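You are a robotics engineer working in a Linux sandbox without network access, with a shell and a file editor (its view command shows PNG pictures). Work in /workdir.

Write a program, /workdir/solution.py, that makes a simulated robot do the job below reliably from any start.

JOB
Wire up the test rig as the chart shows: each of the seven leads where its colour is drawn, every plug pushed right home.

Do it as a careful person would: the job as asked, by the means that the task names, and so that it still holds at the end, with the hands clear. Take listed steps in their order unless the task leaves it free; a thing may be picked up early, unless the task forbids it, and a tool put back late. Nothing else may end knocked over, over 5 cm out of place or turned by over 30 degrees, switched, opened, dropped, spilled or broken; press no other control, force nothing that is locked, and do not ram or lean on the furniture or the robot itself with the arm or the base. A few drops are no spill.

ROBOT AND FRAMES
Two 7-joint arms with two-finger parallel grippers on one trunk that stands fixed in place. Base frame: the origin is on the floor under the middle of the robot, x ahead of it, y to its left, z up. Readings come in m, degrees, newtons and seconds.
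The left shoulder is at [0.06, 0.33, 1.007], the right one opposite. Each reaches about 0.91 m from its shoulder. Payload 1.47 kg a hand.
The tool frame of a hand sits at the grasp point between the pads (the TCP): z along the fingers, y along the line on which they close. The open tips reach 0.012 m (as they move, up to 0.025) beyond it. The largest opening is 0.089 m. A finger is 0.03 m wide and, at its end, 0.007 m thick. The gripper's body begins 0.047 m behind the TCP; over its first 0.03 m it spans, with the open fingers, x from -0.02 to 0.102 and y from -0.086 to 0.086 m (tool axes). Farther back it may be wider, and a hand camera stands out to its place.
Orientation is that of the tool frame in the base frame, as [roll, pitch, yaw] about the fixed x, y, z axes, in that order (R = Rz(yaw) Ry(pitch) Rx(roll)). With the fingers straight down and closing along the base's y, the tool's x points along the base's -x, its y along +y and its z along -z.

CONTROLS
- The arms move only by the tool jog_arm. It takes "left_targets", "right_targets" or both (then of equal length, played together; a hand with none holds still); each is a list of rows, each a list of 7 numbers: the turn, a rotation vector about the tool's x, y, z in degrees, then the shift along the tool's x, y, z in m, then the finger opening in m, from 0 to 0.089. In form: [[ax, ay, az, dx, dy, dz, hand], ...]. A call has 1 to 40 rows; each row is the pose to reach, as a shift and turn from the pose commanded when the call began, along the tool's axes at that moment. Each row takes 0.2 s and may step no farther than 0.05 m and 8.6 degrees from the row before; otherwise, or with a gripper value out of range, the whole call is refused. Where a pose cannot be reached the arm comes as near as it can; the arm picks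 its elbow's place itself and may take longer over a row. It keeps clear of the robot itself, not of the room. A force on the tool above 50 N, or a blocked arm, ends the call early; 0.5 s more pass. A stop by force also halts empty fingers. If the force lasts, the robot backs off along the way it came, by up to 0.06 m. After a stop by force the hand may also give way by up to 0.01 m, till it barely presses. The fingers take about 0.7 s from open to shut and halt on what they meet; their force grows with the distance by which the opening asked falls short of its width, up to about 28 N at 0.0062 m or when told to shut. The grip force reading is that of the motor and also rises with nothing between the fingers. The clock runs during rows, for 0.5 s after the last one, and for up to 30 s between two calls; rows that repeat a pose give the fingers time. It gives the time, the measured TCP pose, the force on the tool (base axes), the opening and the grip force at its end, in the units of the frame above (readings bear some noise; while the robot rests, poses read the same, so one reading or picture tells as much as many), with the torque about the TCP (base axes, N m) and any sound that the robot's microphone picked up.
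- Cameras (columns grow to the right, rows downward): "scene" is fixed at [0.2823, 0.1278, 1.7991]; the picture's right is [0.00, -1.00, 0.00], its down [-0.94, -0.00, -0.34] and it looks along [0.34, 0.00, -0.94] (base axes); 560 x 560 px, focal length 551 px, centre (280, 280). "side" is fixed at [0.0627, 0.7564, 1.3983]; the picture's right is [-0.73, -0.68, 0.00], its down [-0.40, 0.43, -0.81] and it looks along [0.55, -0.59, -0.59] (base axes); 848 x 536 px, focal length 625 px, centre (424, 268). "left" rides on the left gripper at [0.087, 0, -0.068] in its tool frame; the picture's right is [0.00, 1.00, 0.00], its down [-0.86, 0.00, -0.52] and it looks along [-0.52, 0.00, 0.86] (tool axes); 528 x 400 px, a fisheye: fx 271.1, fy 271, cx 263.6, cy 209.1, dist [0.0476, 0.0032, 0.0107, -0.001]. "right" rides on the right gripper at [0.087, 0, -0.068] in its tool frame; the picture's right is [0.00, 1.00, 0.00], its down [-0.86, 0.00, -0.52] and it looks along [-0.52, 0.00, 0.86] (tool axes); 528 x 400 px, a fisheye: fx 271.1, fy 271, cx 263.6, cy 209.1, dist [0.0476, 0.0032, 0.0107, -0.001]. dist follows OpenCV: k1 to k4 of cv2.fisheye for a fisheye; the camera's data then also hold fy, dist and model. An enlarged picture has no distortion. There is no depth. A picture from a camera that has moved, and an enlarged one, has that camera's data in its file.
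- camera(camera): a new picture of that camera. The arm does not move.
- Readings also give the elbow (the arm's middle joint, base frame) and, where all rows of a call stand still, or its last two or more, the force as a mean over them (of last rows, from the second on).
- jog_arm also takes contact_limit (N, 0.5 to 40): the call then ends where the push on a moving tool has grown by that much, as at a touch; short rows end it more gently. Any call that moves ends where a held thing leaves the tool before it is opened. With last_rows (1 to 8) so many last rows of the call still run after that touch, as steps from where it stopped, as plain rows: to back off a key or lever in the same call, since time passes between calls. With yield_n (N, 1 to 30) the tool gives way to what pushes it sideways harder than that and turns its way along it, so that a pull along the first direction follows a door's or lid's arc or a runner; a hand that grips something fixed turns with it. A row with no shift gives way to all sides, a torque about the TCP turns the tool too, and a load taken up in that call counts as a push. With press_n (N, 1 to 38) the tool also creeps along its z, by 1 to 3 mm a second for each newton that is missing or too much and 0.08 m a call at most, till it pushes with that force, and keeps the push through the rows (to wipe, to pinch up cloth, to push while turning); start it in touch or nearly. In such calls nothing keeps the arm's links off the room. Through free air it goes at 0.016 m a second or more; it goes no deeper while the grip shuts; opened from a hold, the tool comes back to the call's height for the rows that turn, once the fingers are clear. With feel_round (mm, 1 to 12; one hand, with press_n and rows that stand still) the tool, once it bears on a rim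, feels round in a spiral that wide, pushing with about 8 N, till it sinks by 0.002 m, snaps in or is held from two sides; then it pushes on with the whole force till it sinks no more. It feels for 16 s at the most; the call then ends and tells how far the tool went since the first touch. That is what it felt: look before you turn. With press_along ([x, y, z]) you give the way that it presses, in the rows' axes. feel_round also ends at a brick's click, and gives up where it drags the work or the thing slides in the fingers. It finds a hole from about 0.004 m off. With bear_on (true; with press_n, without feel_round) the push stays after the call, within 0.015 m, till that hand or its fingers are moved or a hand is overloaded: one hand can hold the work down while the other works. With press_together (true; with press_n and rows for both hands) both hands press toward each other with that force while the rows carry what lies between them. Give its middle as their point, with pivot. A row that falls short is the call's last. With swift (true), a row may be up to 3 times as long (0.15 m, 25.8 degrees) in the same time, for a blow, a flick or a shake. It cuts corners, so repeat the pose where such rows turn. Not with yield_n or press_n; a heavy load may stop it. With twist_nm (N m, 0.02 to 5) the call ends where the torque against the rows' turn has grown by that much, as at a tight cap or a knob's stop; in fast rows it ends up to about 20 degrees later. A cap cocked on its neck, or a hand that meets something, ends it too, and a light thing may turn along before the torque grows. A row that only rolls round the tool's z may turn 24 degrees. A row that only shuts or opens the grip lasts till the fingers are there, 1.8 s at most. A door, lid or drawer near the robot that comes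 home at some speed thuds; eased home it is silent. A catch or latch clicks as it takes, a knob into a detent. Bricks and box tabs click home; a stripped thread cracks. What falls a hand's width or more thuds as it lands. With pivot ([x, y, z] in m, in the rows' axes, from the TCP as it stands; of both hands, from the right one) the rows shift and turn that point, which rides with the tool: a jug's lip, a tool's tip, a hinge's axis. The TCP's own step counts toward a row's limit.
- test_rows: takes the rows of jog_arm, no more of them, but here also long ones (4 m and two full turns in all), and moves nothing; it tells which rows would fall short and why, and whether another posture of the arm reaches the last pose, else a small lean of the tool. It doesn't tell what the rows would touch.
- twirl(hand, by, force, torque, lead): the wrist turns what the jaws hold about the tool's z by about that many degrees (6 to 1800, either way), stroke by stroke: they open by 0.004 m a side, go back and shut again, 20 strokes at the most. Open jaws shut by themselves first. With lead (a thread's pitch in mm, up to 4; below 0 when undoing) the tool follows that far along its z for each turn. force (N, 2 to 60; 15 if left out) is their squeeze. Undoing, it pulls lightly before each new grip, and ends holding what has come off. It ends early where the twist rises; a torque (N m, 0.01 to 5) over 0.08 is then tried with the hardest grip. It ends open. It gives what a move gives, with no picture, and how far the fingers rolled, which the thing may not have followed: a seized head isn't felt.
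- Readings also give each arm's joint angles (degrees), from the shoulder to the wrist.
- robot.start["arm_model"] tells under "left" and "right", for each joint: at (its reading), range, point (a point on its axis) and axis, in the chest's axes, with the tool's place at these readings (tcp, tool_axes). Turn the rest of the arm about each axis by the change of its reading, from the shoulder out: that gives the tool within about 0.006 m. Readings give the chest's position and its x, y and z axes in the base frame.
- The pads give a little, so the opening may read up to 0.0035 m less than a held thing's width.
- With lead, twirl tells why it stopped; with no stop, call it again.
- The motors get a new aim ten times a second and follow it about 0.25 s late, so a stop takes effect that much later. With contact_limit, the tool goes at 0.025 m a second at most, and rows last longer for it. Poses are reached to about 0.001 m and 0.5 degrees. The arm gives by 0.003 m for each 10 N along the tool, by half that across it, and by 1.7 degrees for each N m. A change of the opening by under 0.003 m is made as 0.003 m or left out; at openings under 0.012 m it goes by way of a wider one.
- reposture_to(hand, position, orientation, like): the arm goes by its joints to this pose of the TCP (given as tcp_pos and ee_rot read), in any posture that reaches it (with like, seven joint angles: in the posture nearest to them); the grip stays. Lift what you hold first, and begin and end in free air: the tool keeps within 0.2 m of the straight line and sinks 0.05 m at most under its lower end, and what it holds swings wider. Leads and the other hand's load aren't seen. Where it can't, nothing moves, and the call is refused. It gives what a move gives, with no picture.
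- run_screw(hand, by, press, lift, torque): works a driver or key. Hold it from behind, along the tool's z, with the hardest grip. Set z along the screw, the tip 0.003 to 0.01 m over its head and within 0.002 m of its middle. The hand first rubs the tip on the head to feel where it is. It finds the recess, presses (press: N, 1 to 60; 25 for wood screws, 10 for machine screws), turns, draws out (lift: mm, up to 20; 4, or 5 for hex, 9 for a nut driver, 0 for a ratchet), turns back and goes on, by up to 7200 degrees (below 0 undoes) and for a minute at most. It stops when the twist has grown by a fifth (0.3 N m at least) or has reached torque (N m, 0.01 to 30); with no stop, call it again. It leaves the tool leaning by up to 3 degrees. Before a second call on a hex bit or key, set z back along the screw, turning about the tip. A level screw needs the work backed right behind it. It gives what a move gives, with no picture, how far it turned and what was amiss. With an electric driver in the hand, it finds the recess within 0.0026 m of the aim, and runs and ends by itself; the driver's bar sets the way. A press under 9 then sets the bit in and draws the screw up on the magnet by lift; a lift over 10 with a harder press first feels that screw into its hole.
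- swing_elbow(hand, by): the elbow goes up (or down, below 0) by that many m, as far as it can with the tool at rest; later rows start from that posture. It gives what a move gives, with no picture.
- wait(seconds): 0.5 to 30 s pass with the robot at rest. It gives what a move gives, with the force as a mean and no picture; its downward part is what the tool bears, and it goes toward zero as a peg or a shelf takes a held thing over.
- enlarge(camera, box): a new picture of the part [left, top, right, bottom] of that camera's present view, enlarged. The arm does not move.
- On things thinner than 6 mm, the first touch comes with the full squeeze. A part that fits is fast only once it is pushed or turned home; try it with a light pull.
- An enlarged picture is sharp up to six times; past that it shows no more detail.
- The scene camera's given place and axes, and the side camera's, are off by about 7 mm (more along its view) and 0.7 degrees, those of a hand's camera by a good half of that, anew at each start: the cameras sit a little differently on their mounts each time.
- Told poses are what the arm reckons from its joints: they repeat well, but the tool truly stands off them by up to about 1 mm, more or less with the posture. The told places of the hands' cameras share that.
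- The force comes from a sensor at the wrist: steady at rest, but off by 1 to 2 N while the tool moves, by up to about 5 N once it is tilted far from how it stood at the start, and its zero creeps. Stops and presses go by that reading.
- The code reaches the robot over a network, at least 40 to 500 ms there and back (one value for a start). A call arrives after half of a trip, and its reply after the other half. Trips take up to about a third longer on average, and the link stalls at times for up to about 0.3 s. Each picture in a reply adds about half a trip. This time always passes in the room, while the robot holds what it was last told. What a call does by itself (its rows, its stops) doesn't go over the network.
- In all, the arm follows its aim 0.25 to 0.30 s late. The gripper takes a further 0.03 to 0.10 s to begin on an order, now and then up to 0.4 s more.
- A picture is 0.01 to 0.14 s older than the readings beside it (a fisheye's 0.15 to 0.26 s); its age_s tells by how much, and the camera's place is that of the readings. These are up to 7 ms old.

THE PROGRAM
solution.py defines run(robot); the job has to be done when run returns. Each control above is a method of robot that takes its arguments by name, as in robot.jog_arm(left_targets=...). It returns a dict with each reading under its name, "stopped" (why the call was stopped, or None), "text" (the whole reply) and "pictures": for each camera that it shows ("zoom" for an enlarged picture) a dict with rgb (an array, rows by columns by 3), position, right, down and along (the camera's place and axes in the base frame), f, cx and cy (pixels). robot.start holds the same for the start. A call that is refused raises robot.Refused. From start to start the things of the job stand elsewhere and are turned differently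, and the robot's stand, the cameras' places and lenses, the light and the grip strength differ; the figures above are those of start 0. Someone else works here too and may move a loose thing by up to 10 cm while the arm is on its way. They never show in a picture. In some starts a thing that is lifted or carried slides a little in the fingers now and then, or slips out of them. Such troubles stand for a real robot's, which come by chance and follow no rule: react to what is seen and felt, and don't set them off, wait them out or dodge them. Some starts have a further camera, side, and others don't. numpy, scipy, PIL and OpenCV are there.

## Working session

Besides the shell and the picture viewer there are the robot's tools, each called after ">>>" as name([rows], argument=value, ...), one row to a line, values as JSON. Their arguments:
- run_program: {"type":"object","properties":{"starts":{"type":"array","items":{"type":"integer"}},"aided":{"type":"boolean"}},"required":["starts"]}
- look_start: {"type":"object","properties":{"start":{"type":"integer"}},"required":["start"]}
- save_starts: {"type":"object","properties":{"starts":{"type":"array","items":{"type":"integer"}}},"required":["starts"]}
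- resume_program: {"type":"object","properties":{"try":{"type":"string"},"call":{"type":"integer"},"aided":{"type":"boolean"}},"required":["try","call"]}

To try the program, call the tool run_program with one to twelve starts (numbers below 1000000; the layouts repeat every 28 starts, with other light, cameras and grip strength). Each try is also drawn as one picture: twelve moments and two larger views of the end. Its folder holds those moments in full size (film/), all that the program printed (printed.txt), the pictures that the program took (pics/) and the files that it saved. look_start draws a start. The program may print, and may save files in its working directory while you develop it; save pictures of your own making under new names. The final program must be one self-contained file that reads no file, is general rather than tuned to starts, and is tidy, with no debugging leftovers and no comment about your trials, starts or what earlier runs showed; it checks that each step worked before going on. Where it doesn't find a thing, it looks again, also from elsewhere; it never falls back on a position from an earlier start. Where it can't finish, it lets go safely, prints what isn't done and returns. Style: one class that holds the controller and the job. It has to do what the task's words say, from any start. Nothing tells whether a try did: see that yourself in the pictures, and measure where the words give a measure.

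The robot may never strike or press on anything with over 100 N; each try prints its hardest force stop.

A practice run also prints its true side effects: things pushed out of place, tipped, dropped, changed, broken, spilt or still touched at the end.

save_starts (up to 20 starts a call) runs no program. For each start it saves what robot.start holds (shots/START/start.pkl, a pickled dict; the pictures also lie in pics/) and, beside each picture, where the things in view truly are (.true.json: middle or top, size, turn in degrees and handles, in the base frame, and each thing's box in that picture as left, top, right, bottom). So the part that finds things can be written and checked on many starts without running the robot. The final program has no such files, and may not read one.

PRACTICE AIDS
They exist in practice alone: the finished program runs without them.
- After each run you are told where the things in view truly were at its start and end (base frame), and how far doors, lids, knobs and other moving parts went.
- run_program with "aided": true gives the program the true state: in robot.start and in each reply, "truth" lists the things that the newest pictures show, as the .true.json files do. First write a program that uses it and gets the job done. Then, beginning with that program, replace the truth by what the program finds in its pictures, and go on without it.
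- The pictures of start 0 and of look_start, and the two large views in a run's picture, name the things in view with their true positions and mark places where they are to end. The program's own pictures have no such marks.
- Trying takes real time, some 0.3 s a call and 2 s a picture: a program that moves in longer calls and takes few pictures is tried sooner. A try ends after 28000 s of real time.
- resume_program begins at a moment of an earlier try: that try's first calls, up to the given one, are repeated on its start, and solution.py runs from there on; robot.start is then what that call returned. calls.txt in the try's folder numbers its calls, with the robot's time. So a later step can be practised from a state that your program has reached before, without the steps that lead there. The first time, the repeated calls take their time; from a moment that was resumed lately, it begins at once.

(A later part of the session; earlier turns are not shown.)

View /workdir/tmp/m0.png

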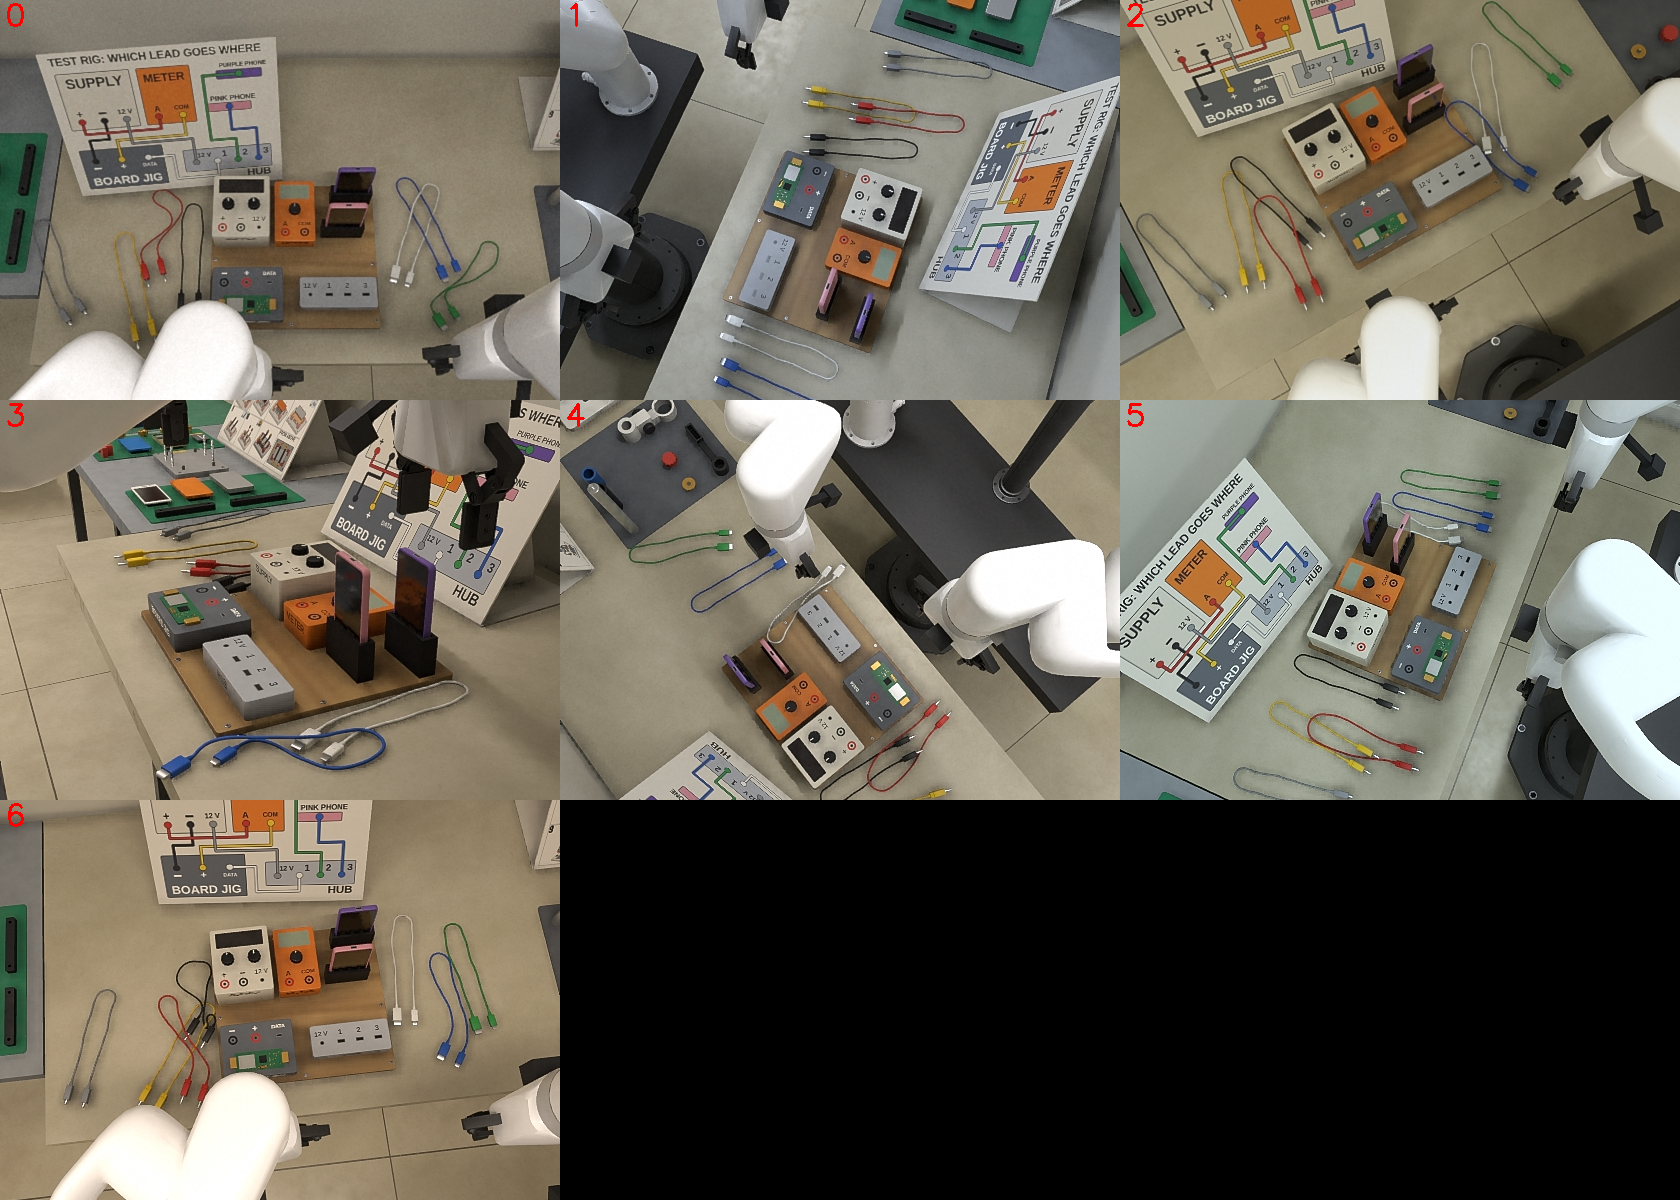

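View /workdir/tmp/m1.png

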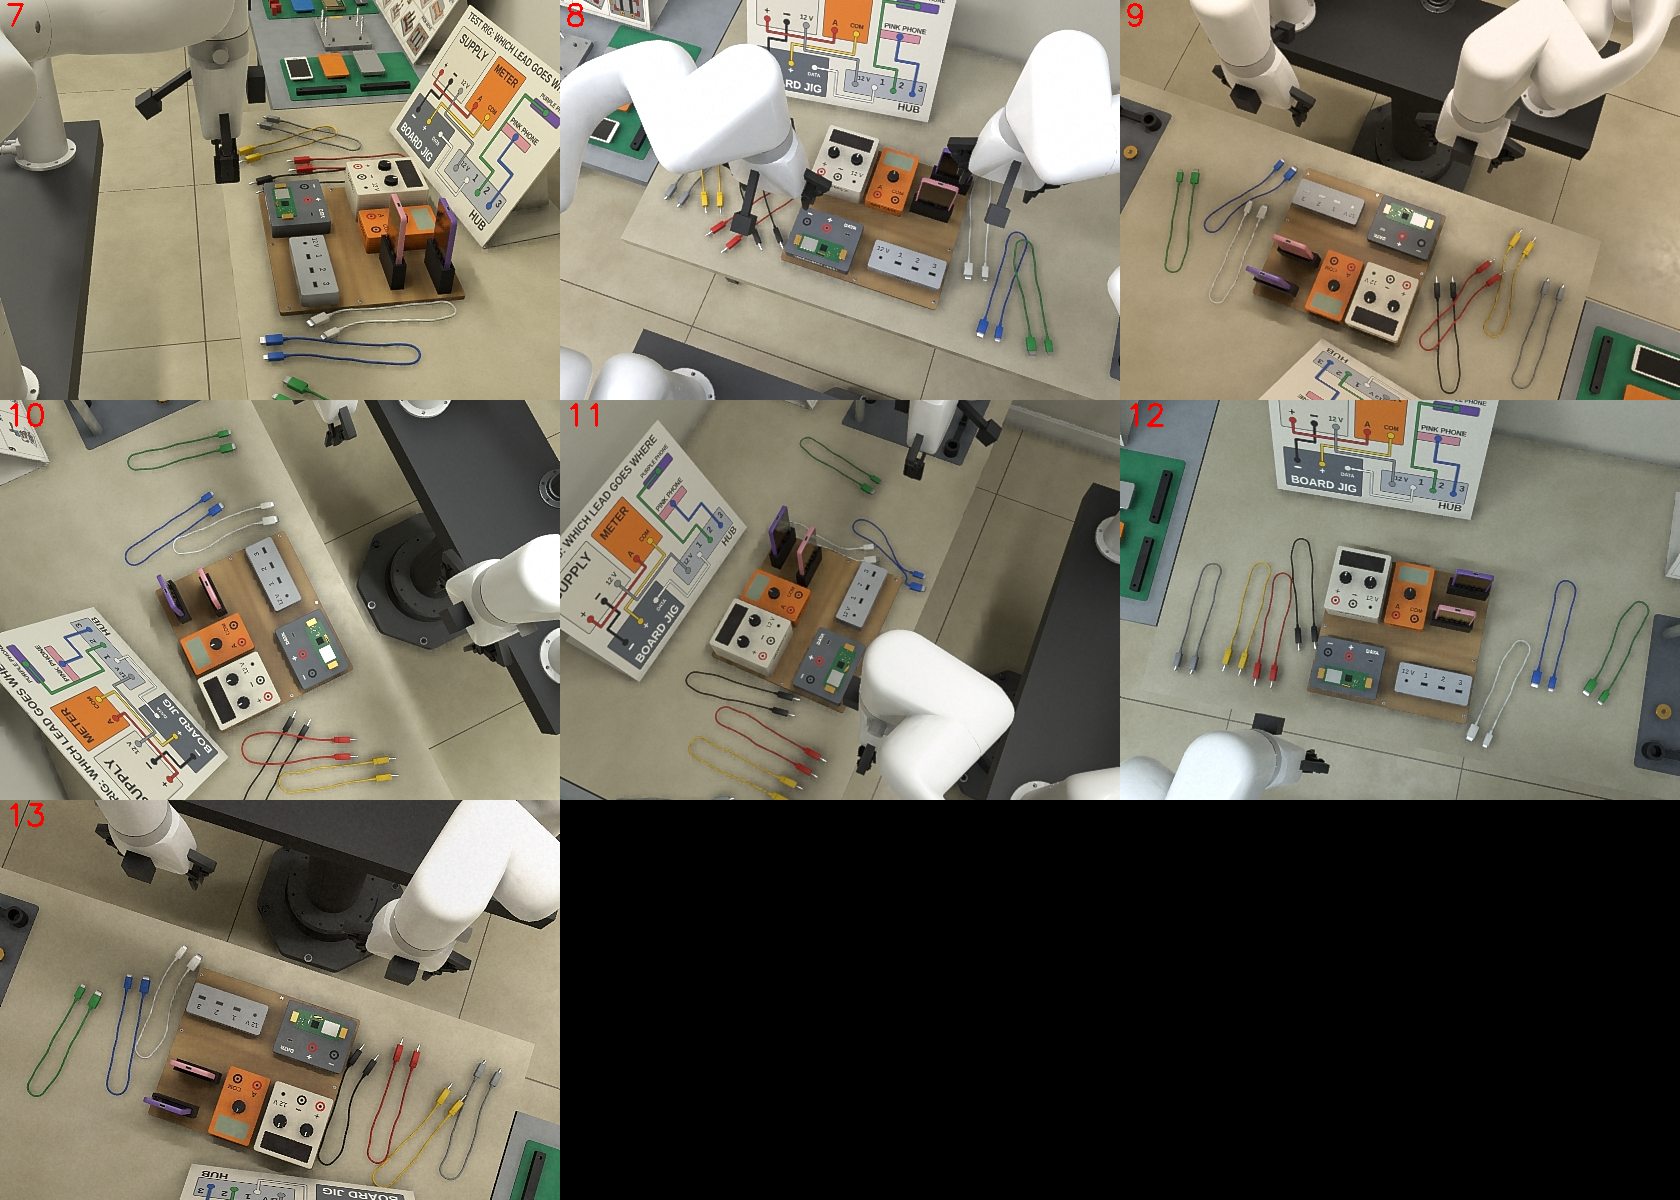

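View /workdir/tmp/m2.png

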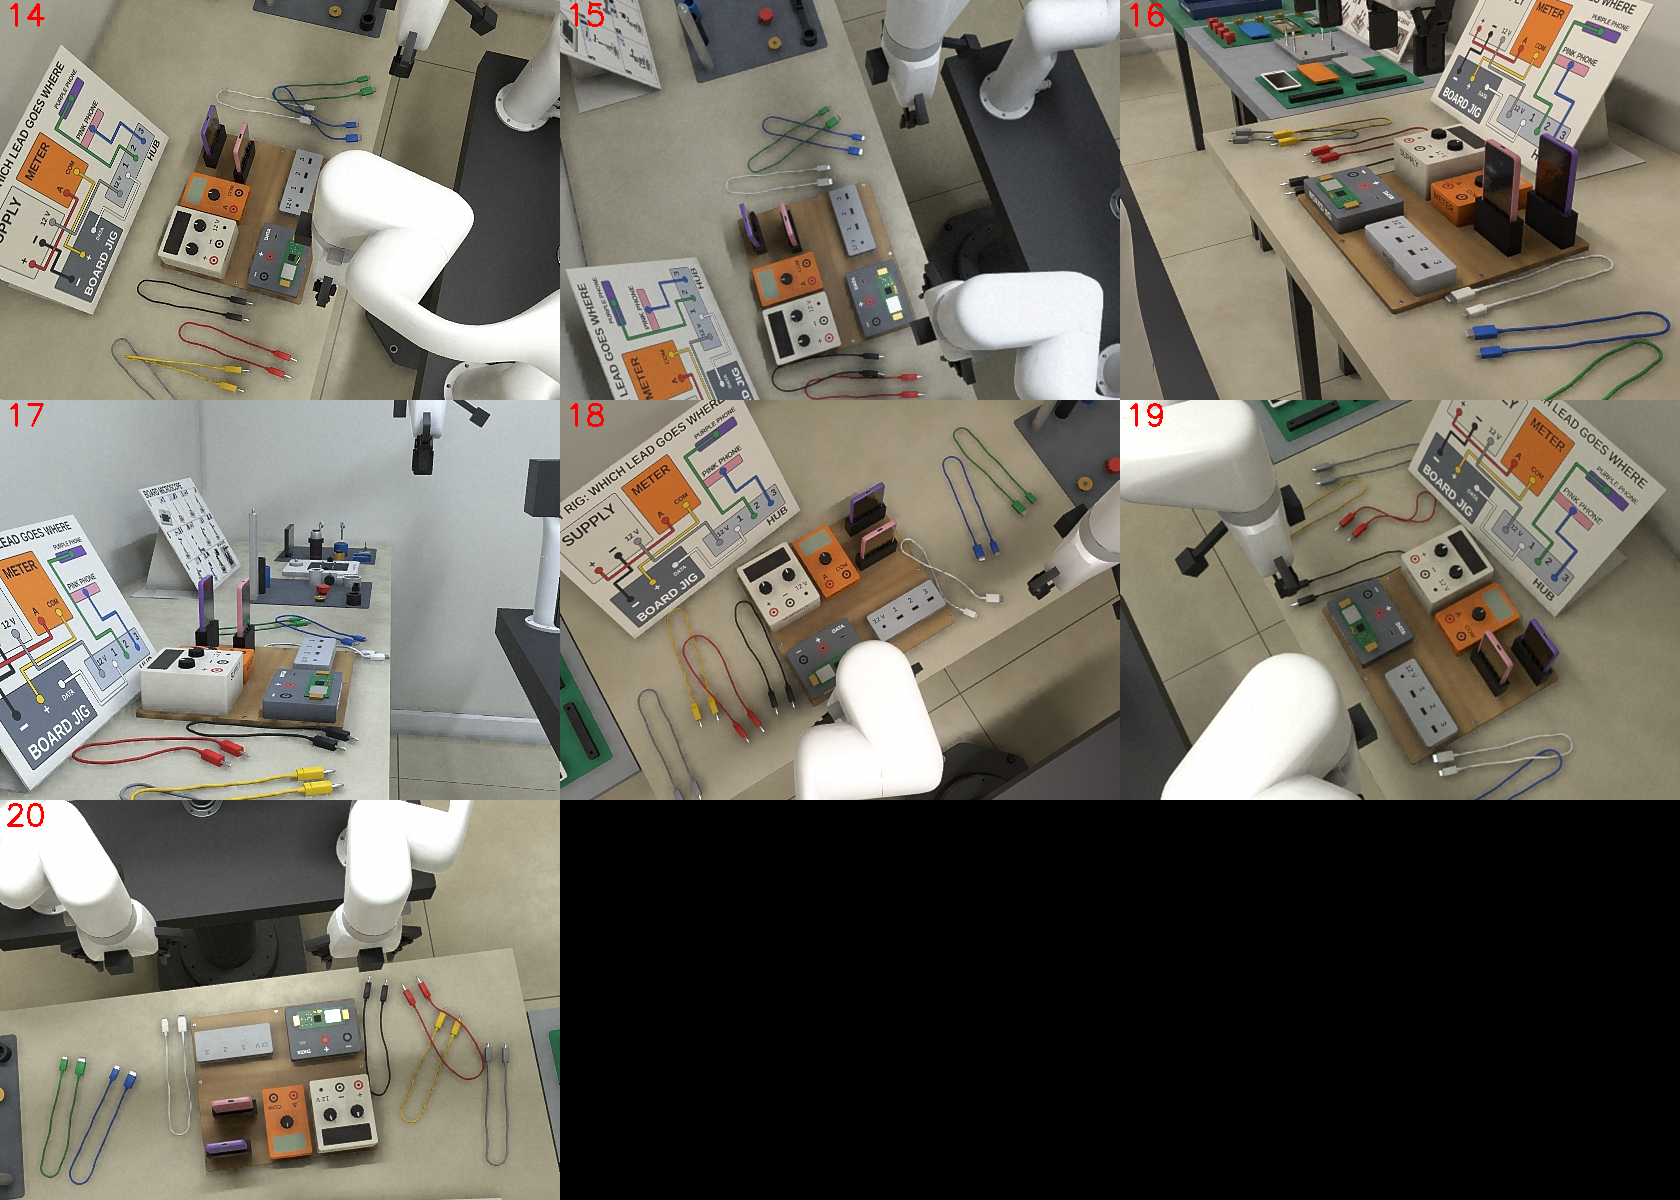

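View /workdir/tmp/m3.png

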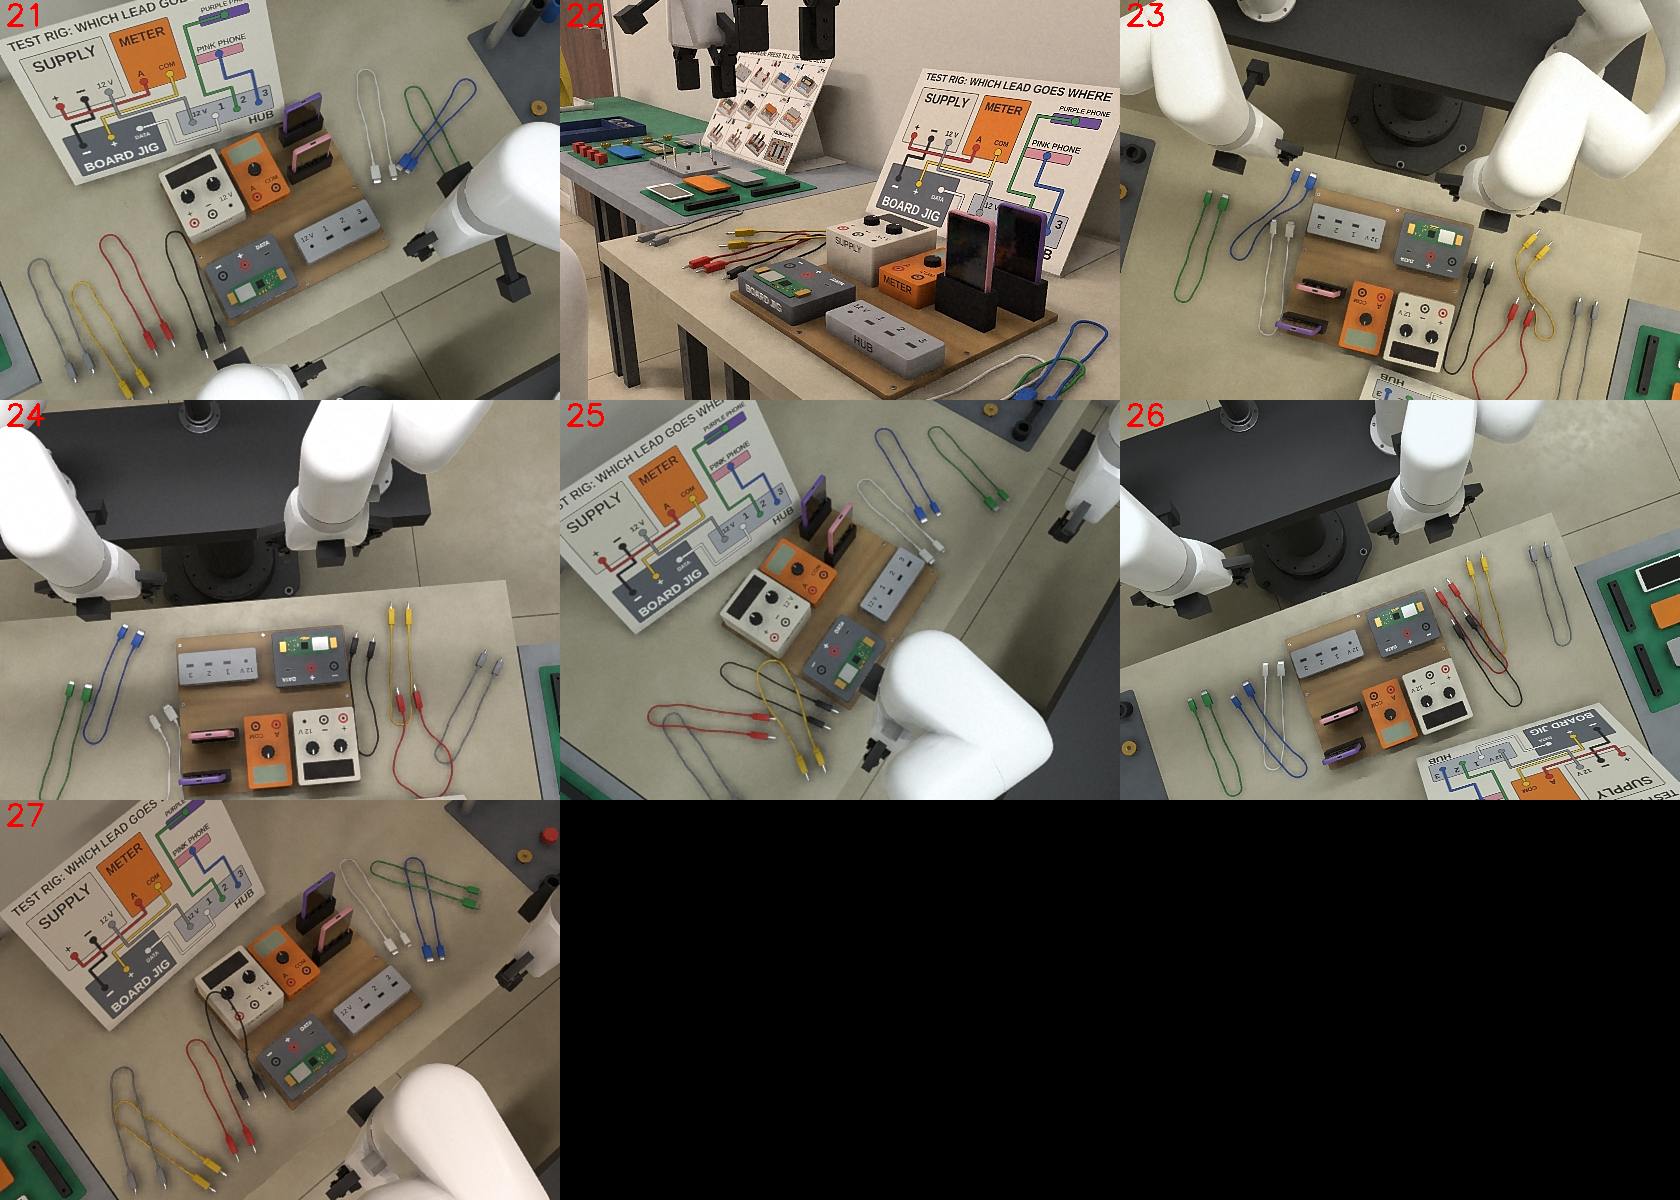

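```bash
cd /workdir; cat > solution.py <<'E'
import numpy as np, json
def run(robot):
    s=robot.start
    print(s.keys())
    print(json.dumps(s.get('truth'),default=str)[:6000])
    for box in ([205,195,305,295],[285,195,385,295],[205,265,305,365],[285,265,385,365],[380,270,480,370],[110,280,210,380],[30,70,290,240]):
        r=robot.enlarge(camera='scene',box=box)
        print(r.keys(), {k:(v.shape if k=='rgb' else v) for k,v in r['pictures']['zoom'].items()})
        print([t['name'] for t in r['truth']] if isinstance(r.get('truth'),list) else r.get('truth'))
    for box in ([310,200,410,300],[390,250,500,350],[460,210,560,300],[410,130,490,220],[290,330,430,430],[240,420,320,480],[500,190,620,250]):
        r=robot.enlarge(camera='side',box=box)
        print(r['text'])
        print(r.get('truth'))
    r=robot.jog_arm(left_targets=[[0,0,0,0,0,0,0.08]])
    print(r['text']); print(r.keys(), r['pictures'].keys())
E
```

```text
(no output)
```

>>> run_program(starts=[0], aided=true)

```text
start 0: the program ran to its end; ended at 8 s after 15 calls; force stops 0; side effects: none; picture: runs/003_start0/film.png
truly, at the start (base frame, m): black lead middle [0.658, 0.296, 0.753]; black plug middle [0.53, 0.311, 0.756], turned -89.0 degrees; black plug middle [0.531, 0.277, 0.756], turned -89.0 degrees; red lead middle [0.707, 0.357, 0.753]; red plug middle [0.59, 0.383, 0.756], turned -72.0 degrees; red plug middle [0.601, 0.351, 0.756], turned -72.0 degrees; yellow lead middle [0.596, 0.415, 0.753]; yellow plug middle [0.468, 0.393, 0.756], turned -73.0 degrees; yellow plug middle [0.478, 0.36, 0.756], turned -73.0 degrees; grey lead middle [0.625, 0.576, 0.753]; grey plug middle [0.506, 0.529, 0.756], turned -51.0 degrees; grey plug middle [0.527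, 0.503, 0.756], turned -51.0 degrees; white lead middle [0.702, -0.17, 0.754]; white plug middle [0.592, -0.111, 0.754], turned -106.0 degrees; white plug middle [0.582, -0.139, 0.754], turned -111.0 degrees; blue lead middle [0.716, -0.179, 0.754]
truly, at the end (base frame, m): black lead middle [0.658, 0.296, 0.753]; black plug middle [0.53, 0.311, 0.756], turned -89.0 degrees; black plug middle [0.531, 0.277, 0.756], turned -89.0 degrees; red lead middle [0.707, 0.357, 0.753]; red plug middle [0.59, 0.383, 0.756], turned -72.0 degrees; red plug middle [0.601, 0.351, 0.756], turned -72.0 degrees; yellow lead middle [0.596, 0.415, 0.753]; yellow plug middle [0.468, 0.393, 0.756], turned -73.0 degrees; yellow plug middle [0.478, 0.36, 0.756], turned -73.0 degrees; grey lead middle [0.625, 0.576, 0.753]; grey plug middle [0.506, 0.529, 0.756], turned -51.0 degrees; grey plug middle [0.527, 0.503, 0.756], turned -51.0 degrees; white lead middle [0.702, -0.17, 0.754]; white plug middle [0.592, -0.111, 0.754], turned -106.0 degrees; white plug middle [0.582, -0.139, 0.754], turned -111.0 degrees; blue lead middle [0.716, -0.179, 0.754]
': 90, 'foot_top_z': [0.75, 0.762]}, {'name': 'grey lead', 'centre': [0.625, 0.576, 0.753], 'corners': [[0.526, 0.546, 0.756], [0.547, 0.519, 0.756], [0.711, 0.597, 0.752], [0.701, 0.621, 0.752]], 'top_z': 0.756}, {'name': 'grey plug', 'centre': [0.506, 0.529, 0.756], 'size': [0.012, 0.012, 0.038], 'yaw': -51.0, 'tilt': 90, 'foot_top_z': [0.75, 0.762]}, {'name': 'grey plug', 'centre': [0.527, 0.503, 0.756], 'size': [0.012, 0.012, 0.038], 'yaw': -51.0, 'tilt': 90, 'foot_top_z': [0.75, 0.762]}, {'name': 'white lead', 'centre': [0.702, -0.17, 0.754], 'corners': [[0.602, -0.146, 0.754], [0.78, -0.216, 0.753], [0.789, -0.192, 0.755], [0.615, -0.117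, 0.755]], 'top_z': 0.757}, {'name': 'white plug', 'centre': [0.592, -0.111, 0.754], 'size': [0.017, 0.009, 0.035], 'yaw': -106.0, 'tilt': 90, 'foot_top_z': [0.75, 0.759]}, {'name': 'white plug', 'centre': [0.582, -0.139, 0.754], 'size': [0.013, 0.008, 0.03], 'yaw': -111.0, 'tilt': 90, 'foot_top_z': [0.75, 0.758]}, {'name': 'blue lead', 'centre': [0.716, -0.179, 0.754], 'corners': [[0.615, -0.199, 0.755], [0.627, -0.229, 0.754], [0.804, -0.158, 0.752], [0.795, -0.131, 0.752]], 'top_z': 0.756}]
clock: 7.6
left_tcp_pos: [0.3478, 0.1795, 1.1073]
left_ee_rot: [179.9, 0.0, 179.9]
left_wrist_force: [0.0, 0.0, 0.2]
left_mean force: [0.06, 0.03, 0.09]
left_wrist_torque: [0.0, 0.0, 0.0]
left_finger_gap: 0.08
left_gripper_force: 0.1
left_joint angles: [61.0, -32.5, -23.3, 120.6, -12.4, 89.8, -139.0]
left_elbow: [0.0218, 0.4419, 1.2802]
right_tcp_pos: [0.3712, -0.1262, 1.1158]
right_ee_rot: [180.0, 0.1, 179.9]
right_wrist_force: [0.0, -0.1, 0.0]
right_mean force: [0.02, -0.02, 0.04]
right_wrist_torque: [0.02, 0.0, 0.0]
right_finger_gap: 0.0888
right_gripper_force: 0.0
right_joint angles: [53.6, -20.8, -16.0, 112.4, -5.7, 87.7, -141.1]
right_elbow: [0.0379, -0.3849, 1.299]
left joints allow a turn about the tool's z of: [100.0, -360.0]
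chest position: [0.0001, 0.0001, 1.0069]
chest axes: [[1.0, 0.0, 0.0], [0.0, 1.0, 0.0], [0.0, 0.0, 1.0]]
dict_keys(['stopped', 'text', 'clock', 'left_tcp_pos', 'left_ee_rot', 'left_wrist_force', 'left_mean force', 'left_wrist_torque', 'left_finger_gap', 'left_gripper_force', 'left_joint angles', 'left_elbow', 'right_tcp_pos', 'right_ee_rot', 'right_wrist_force', 'right_mean force', 'right_wrist_torque', 'right_finger_gap', 'right_gripper_force', 'right_joint angles', 'right_elbow', "left joints allow a turn about the tool's z of", 'chest position', 'chest axes', 'truth', 'pictures']) dict_keys([])
```

```bash
cd /workdir; ls -R runs/003_start0 | head -80; cat runs/003_start0/calls.txt; head -c 1500 runs/003_start0/printed.txt; grep -n "dict_keys" runs/003_start0/printed.txt | cut -c1-900
```

```text
runs/003_start0:
calls.txt
film
film.png
pics
printed.txt
solution.py

runs/003_start0/film:
00_0s.png
01_0s.png
02_0s.png
03_5s.png
04_5s.png
05_5s.png
06_5s.png
07_5s.png
08_5s.png
09_8s.png
10_8s.png
11_8s.png

runs/003_start0/pics:
000_left.json
000_left.png
000_right.json
000_right.png
000_scene.json
000_scene.png
000_side.json
000_side.png
001_zoom.json
001_zoom.png
002_zoom.json
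002_zoom.png
003_zoom.json
003_zoom.png
004_zoom.json
004_zoom.png
005_zoom.json
005_zoom.png
006_zoom.json
006_zoom.png
007_zoom.json
007_zoom.png
008_zoom.json
008_zoom.png
009_zoom.json
009_zoom.png
010_zoom.json
010_zoom.png
011_zoom.json
011_zoom.png
012_zoom.json
012_zoom.png
014_zoom.json
014_zoom.png
015_zoom.json
015_zoom.png
1 0.2 s enlarge
2 0.7 s enlarge
3 1.1 s enlarge
4 1.6 s enlarge
5 2.0 s enlarge
6 2.5 s enlarge
7 3.0 s enlarge
8 3.5 s enlarge
9 3.9 s enlarge
10 4.3 s enlarge
11 4.8 s enlarge
12 5.3 s enlarge
13 5.7 s enlarge
14 6.2 s enlarge
15 7.6 s jog_arm
dict_keys(['stopped', 'text', 'clock', 'left_tcp_pos', 'left_ee_rot', 'left_wrist_force', 'left_wrist_torque', 'left_finger_gap', 'left_gripper_force', 'left_joint angles', 'left_elbow', 'right_tcp_pos', 'right_ee_rot', 'right_wrist_force', 'right_wrist_torque', 'right_finger_gap', 'right_gripper_force', 'right_joint angles', 'right_elbow', 'chest position', 'chest axes', 'truth', 'pictures', 'arm_model'])
[{"name": "black lead", "centre": [0.658, 0.296, 0.753], "corners": [[0.561, 0.311, 0.756], [0.562, 0.277, 0.756], [0.742, 0.285, 0.752], [0.743, 0.308, 0.752]], "top_z": 0.756}, {"name": "black plug", "centre": [0.53, 0.311, 0.756], "size": [0.012, 0.012, 0.048], "yaw": -89.0, "tilt": 90, "foot_top_z": [0.75, 0.762]}, {"name": "black plug", "centre": [0.531, 0.277, 0.756], "size": [0.012, 0.012, 0.048], "yaw": -89.0, "tilt": 90, "foot_top_z": [0.75, 0.762]}, {"name": "red lead", "centre": [0.707, 0.357, 0.753], "corners": [[0.63, 0.361, 0.756], [0.756, 0.328, 0.752], [0.776, 0.377, 0.752], [0.62, 0.393, 0.756]], "top_z": 0.756}, {"name": "red plug", "centre": [0.59, 0.383, 0.756], "size": [0.012, 0.012, 0.048], "yaw": -72.0, "tilt": 90, "foot_top_z": [0.75, 0.762]}, {"name": "red plug", "centre":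 [0.601, 0.351, 0.756], "size": [0.012, 0.012, 0.048], "yaw": -72.0, "tilt": 90, "foot_top_z": [0.75, 0.762]}, {"name": "yellow lead", "centre": [0.596, 0.415, 0.753], "corners": [[0.498, 0.402, 0.756], [0.508, 0.37, 0.756], [0.682, 0.426, 0.752], [0.67, 0.452, 0.752]], "top_z": 0.1:dict_keys(['stopped', 'text', 'clock', 'left_tcp_pos', 'left_ee_rot', 'left_wrist_force', 'left_wrist_torque', 'left_finger_gap', 'left_gripper_force', 'left_joint angles', 'left_elbow', 'right_tcp_pos', 'right_ee_rot', 'right_wrist_force', 'right_wrist_torque', 'right_finger_gap', 'right_gripper_force', 'right_joint angles', 'right_elbow', 'chest position', 'chest axes', 'truth', 'pictures', 'arm_model'])
3:dict_keys(['stopped', 'text', '5.60 times; it has an f, cx and cy of its own', 'truth', 'pictures']) {'position': array([0.2823, 0.1278, 1.7991]), 'right': array([ 3.e-04, -1.e+00,  0.e+00]), 'down': array([-9.399e-01, -3.000e-04, -3.416e-01]), 'along': array([ 3.416e-01,  1.000e-04, -9.399e-01]), 'f': 3086.6, 'cx': 420.0, 'cy': 476.0, 'age_s': 0.049, 'rgb': (560, 560, 3)}
5:dict_keys(['stopped', 'text', '5.60 times; it has an f, cx and cy of its own', 'truth', 'pictures']) {'position': array([0.2823, 0.1278, 1.7991]), 'right': array([ 3.e-04, -1.e+00,  0.e+00]), 'down': array([-9.399e-01, -3.000e-04, -3.416e-01]), 'along': array([ 3.416e-01,  1.000e-04, -9.399e-01]), 'f': 3086.6, 'cx': -28.0, 'cy': 476.0, 'age_s': 0.109, 'rgb': (560, 560, 3)}
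7:dict_keys(['stopped', 'text', '5.60 times; it has an f, cx and cy of its own', 'truth', 'pictures']) {'position': array([0.2823, 0.1278, 1.7991]), 'right': array([ 3.e-04, -1.e+00,  0.e+00]), 'down': array([-9.399e-01, -3.000e-04, -3.416e-01]), 'along': array([ 3.416e-01,  1.000e-04, -9.399e-01]), 'f': 3086.6, 'cx': 420.0, 'cy': 84.0, 'age_s': 0.092, 'rgb': (560, 560, 3)}
9:dict_keys(['stopped', 'text', '5.60 times; it has an f, cx and cy of its own', 'truth', 'pictures']) {'position': array([0.2823, 0.1278, 1.7991]), 'right': array([ 3.e-04, -1.e+00,  0.e+00]), 'down': array([-9.399e-01, -3.000e-04, -3.416e-01]), 'along': array([ 3.416e-01,  1.000e-04, -9.399e-01]), 'f': 3086.6, 'cx': -28.0, 'cy': 84.0, 'age_s': 0.075, 'rgb': (560, 560, 3)}
11:dict_keys(['stopped', 'text', '5.60 times; it has an f, cx and cy of its own', 'truth', 'pictures']) {'position': array([0.2823, 0.1278, 1.7991]), 'right': array([ 3.e-04, -1.e+00,  0.e+00]), 'down': array([-9.399e-01, -3.000e-04, -3.416e-01]), 'along': array([ 3.416e-01,  1.000e-04, -9.399e-01]), 'f': 3086.6, 'cx': -560.0, 'cy': 56.0, 'age_s': 0.079, 'rgb': (560, 560, 3)}
13:dict_keys(['stopped', 'text', '5.60 times; it has an f, cx and cy of its own', 'truth', 'pictures']) {'position': array([0.2823, 0.1278, 1.7991]), 'right': array([ 3.e-04, -1.e+00,  0.e+00]), 'down': array([-9.399e-01, -3.000e-04, -3.416e-01]), 'along': array([ 3.416e-01,  1.000e-04, -9.399e-01]), 'f': 3086.6, 'cx': 952.0, 'cy': 0.0, 'age_s': 0.082, 'rgb': (560, 560, 3)}
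15:dict_keys(['stopped', 'text', '2.15 times; it has an f, cx and cy of its own', 'truth', 'pictures']) {'position': array([0.2823, 0.1278, 1.7991]), 'right': array([ 3.e-04, -1.e+00,  0.e+00]), 'down': array([-9.399e-01, -3.000e-04, -3.416e-01]), 'along': array([ 3.416e-01,  1.000e-04, -9.399e-01]), 'f': 1187.2, 'cx': 538.5, 'cy': 549.2, 'age_s': 0.049, 'rgb': (560, 560, 3)}
53:dict_keys(['stopped', 'text', 'clock', 'left_tcp_pos', 'left_ee_rot', 'left_wrist_force', 'left_mean force', 'left_wrist_torque', 'left_finger_gap', 'left_gripper_force', 'left_joint angles', 'left_elbow', 'right_tcp_pos', 'right_ee_rot', 'right_wrist_force', 'right_mean force', 'right_wrist_torque', 'right_finger_gap', 'right_gripper_force', 'right_joint angles', 'right_elbow', "left joints allow a turn about the tool's z of", 'chest position', 'chest axes', 'truth', 'pictures']) dict_keys([])
```

```bash
cd /workdir; cat > tmp/mo.py <<'E'
import sys,cv2,numpy as np
# usage: mo.py out cols scale files...
out,cols,sc=sys.argv[1],int(sys.argv[2]),float(sys.argv[3])
ims=[]
for f in sys.argv[4:]:
    im=cv2.imread(f); im=cv2.resize(im,None,fx=sc,fy=sc,interpolation=cv2.INTER_AREA if sc<1 else cv2.INTER_CUBIC)
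    cv2.putText(im,f.split('/')[-1][:-4],(3,14),0,0.5,(255,0,255),1); ims.append(im)
H=max(i.shape[0] for i in ims);W=max(i.shape[1] for i in ims)
ims=[cv2.copyMakeBorder(i,0,H-i.shape[0],0,W-i.shape[1],0) for i in ims]
while len(ims)%cols: ims.append(np.zeros_like(ims[0]))
cv2.imwrite(out,np.vstack([np.hstack(ims[i:i+cols]) for i in range(0,len(ims),cols)]))
E
P=runs/003_start0/pics; python3 tmp/mo.py tmp/a.png 3 1 $P/00[1-3]_zoom.png $P/00[4-5]_zoom.png $P/007_zoom.png;  python3 tmp/mo.py tmp/b.png 3 0.8 $P/00[8-9]_zoom.png $P/01?_zoom.png; cat $P/015_zoom.json
```

```text
{"position": [0.0627, 0.7564, 1.3983], "right": [-0.7319, -0.6814, 0.0], "down": [-0.4016, 0.4313, -0.8079], "along": [0.5505, -0.5913, -0.5893], "f": 4417.1, "cx": -537.1, "cy": 607.2, "age_s": 0.078}
```

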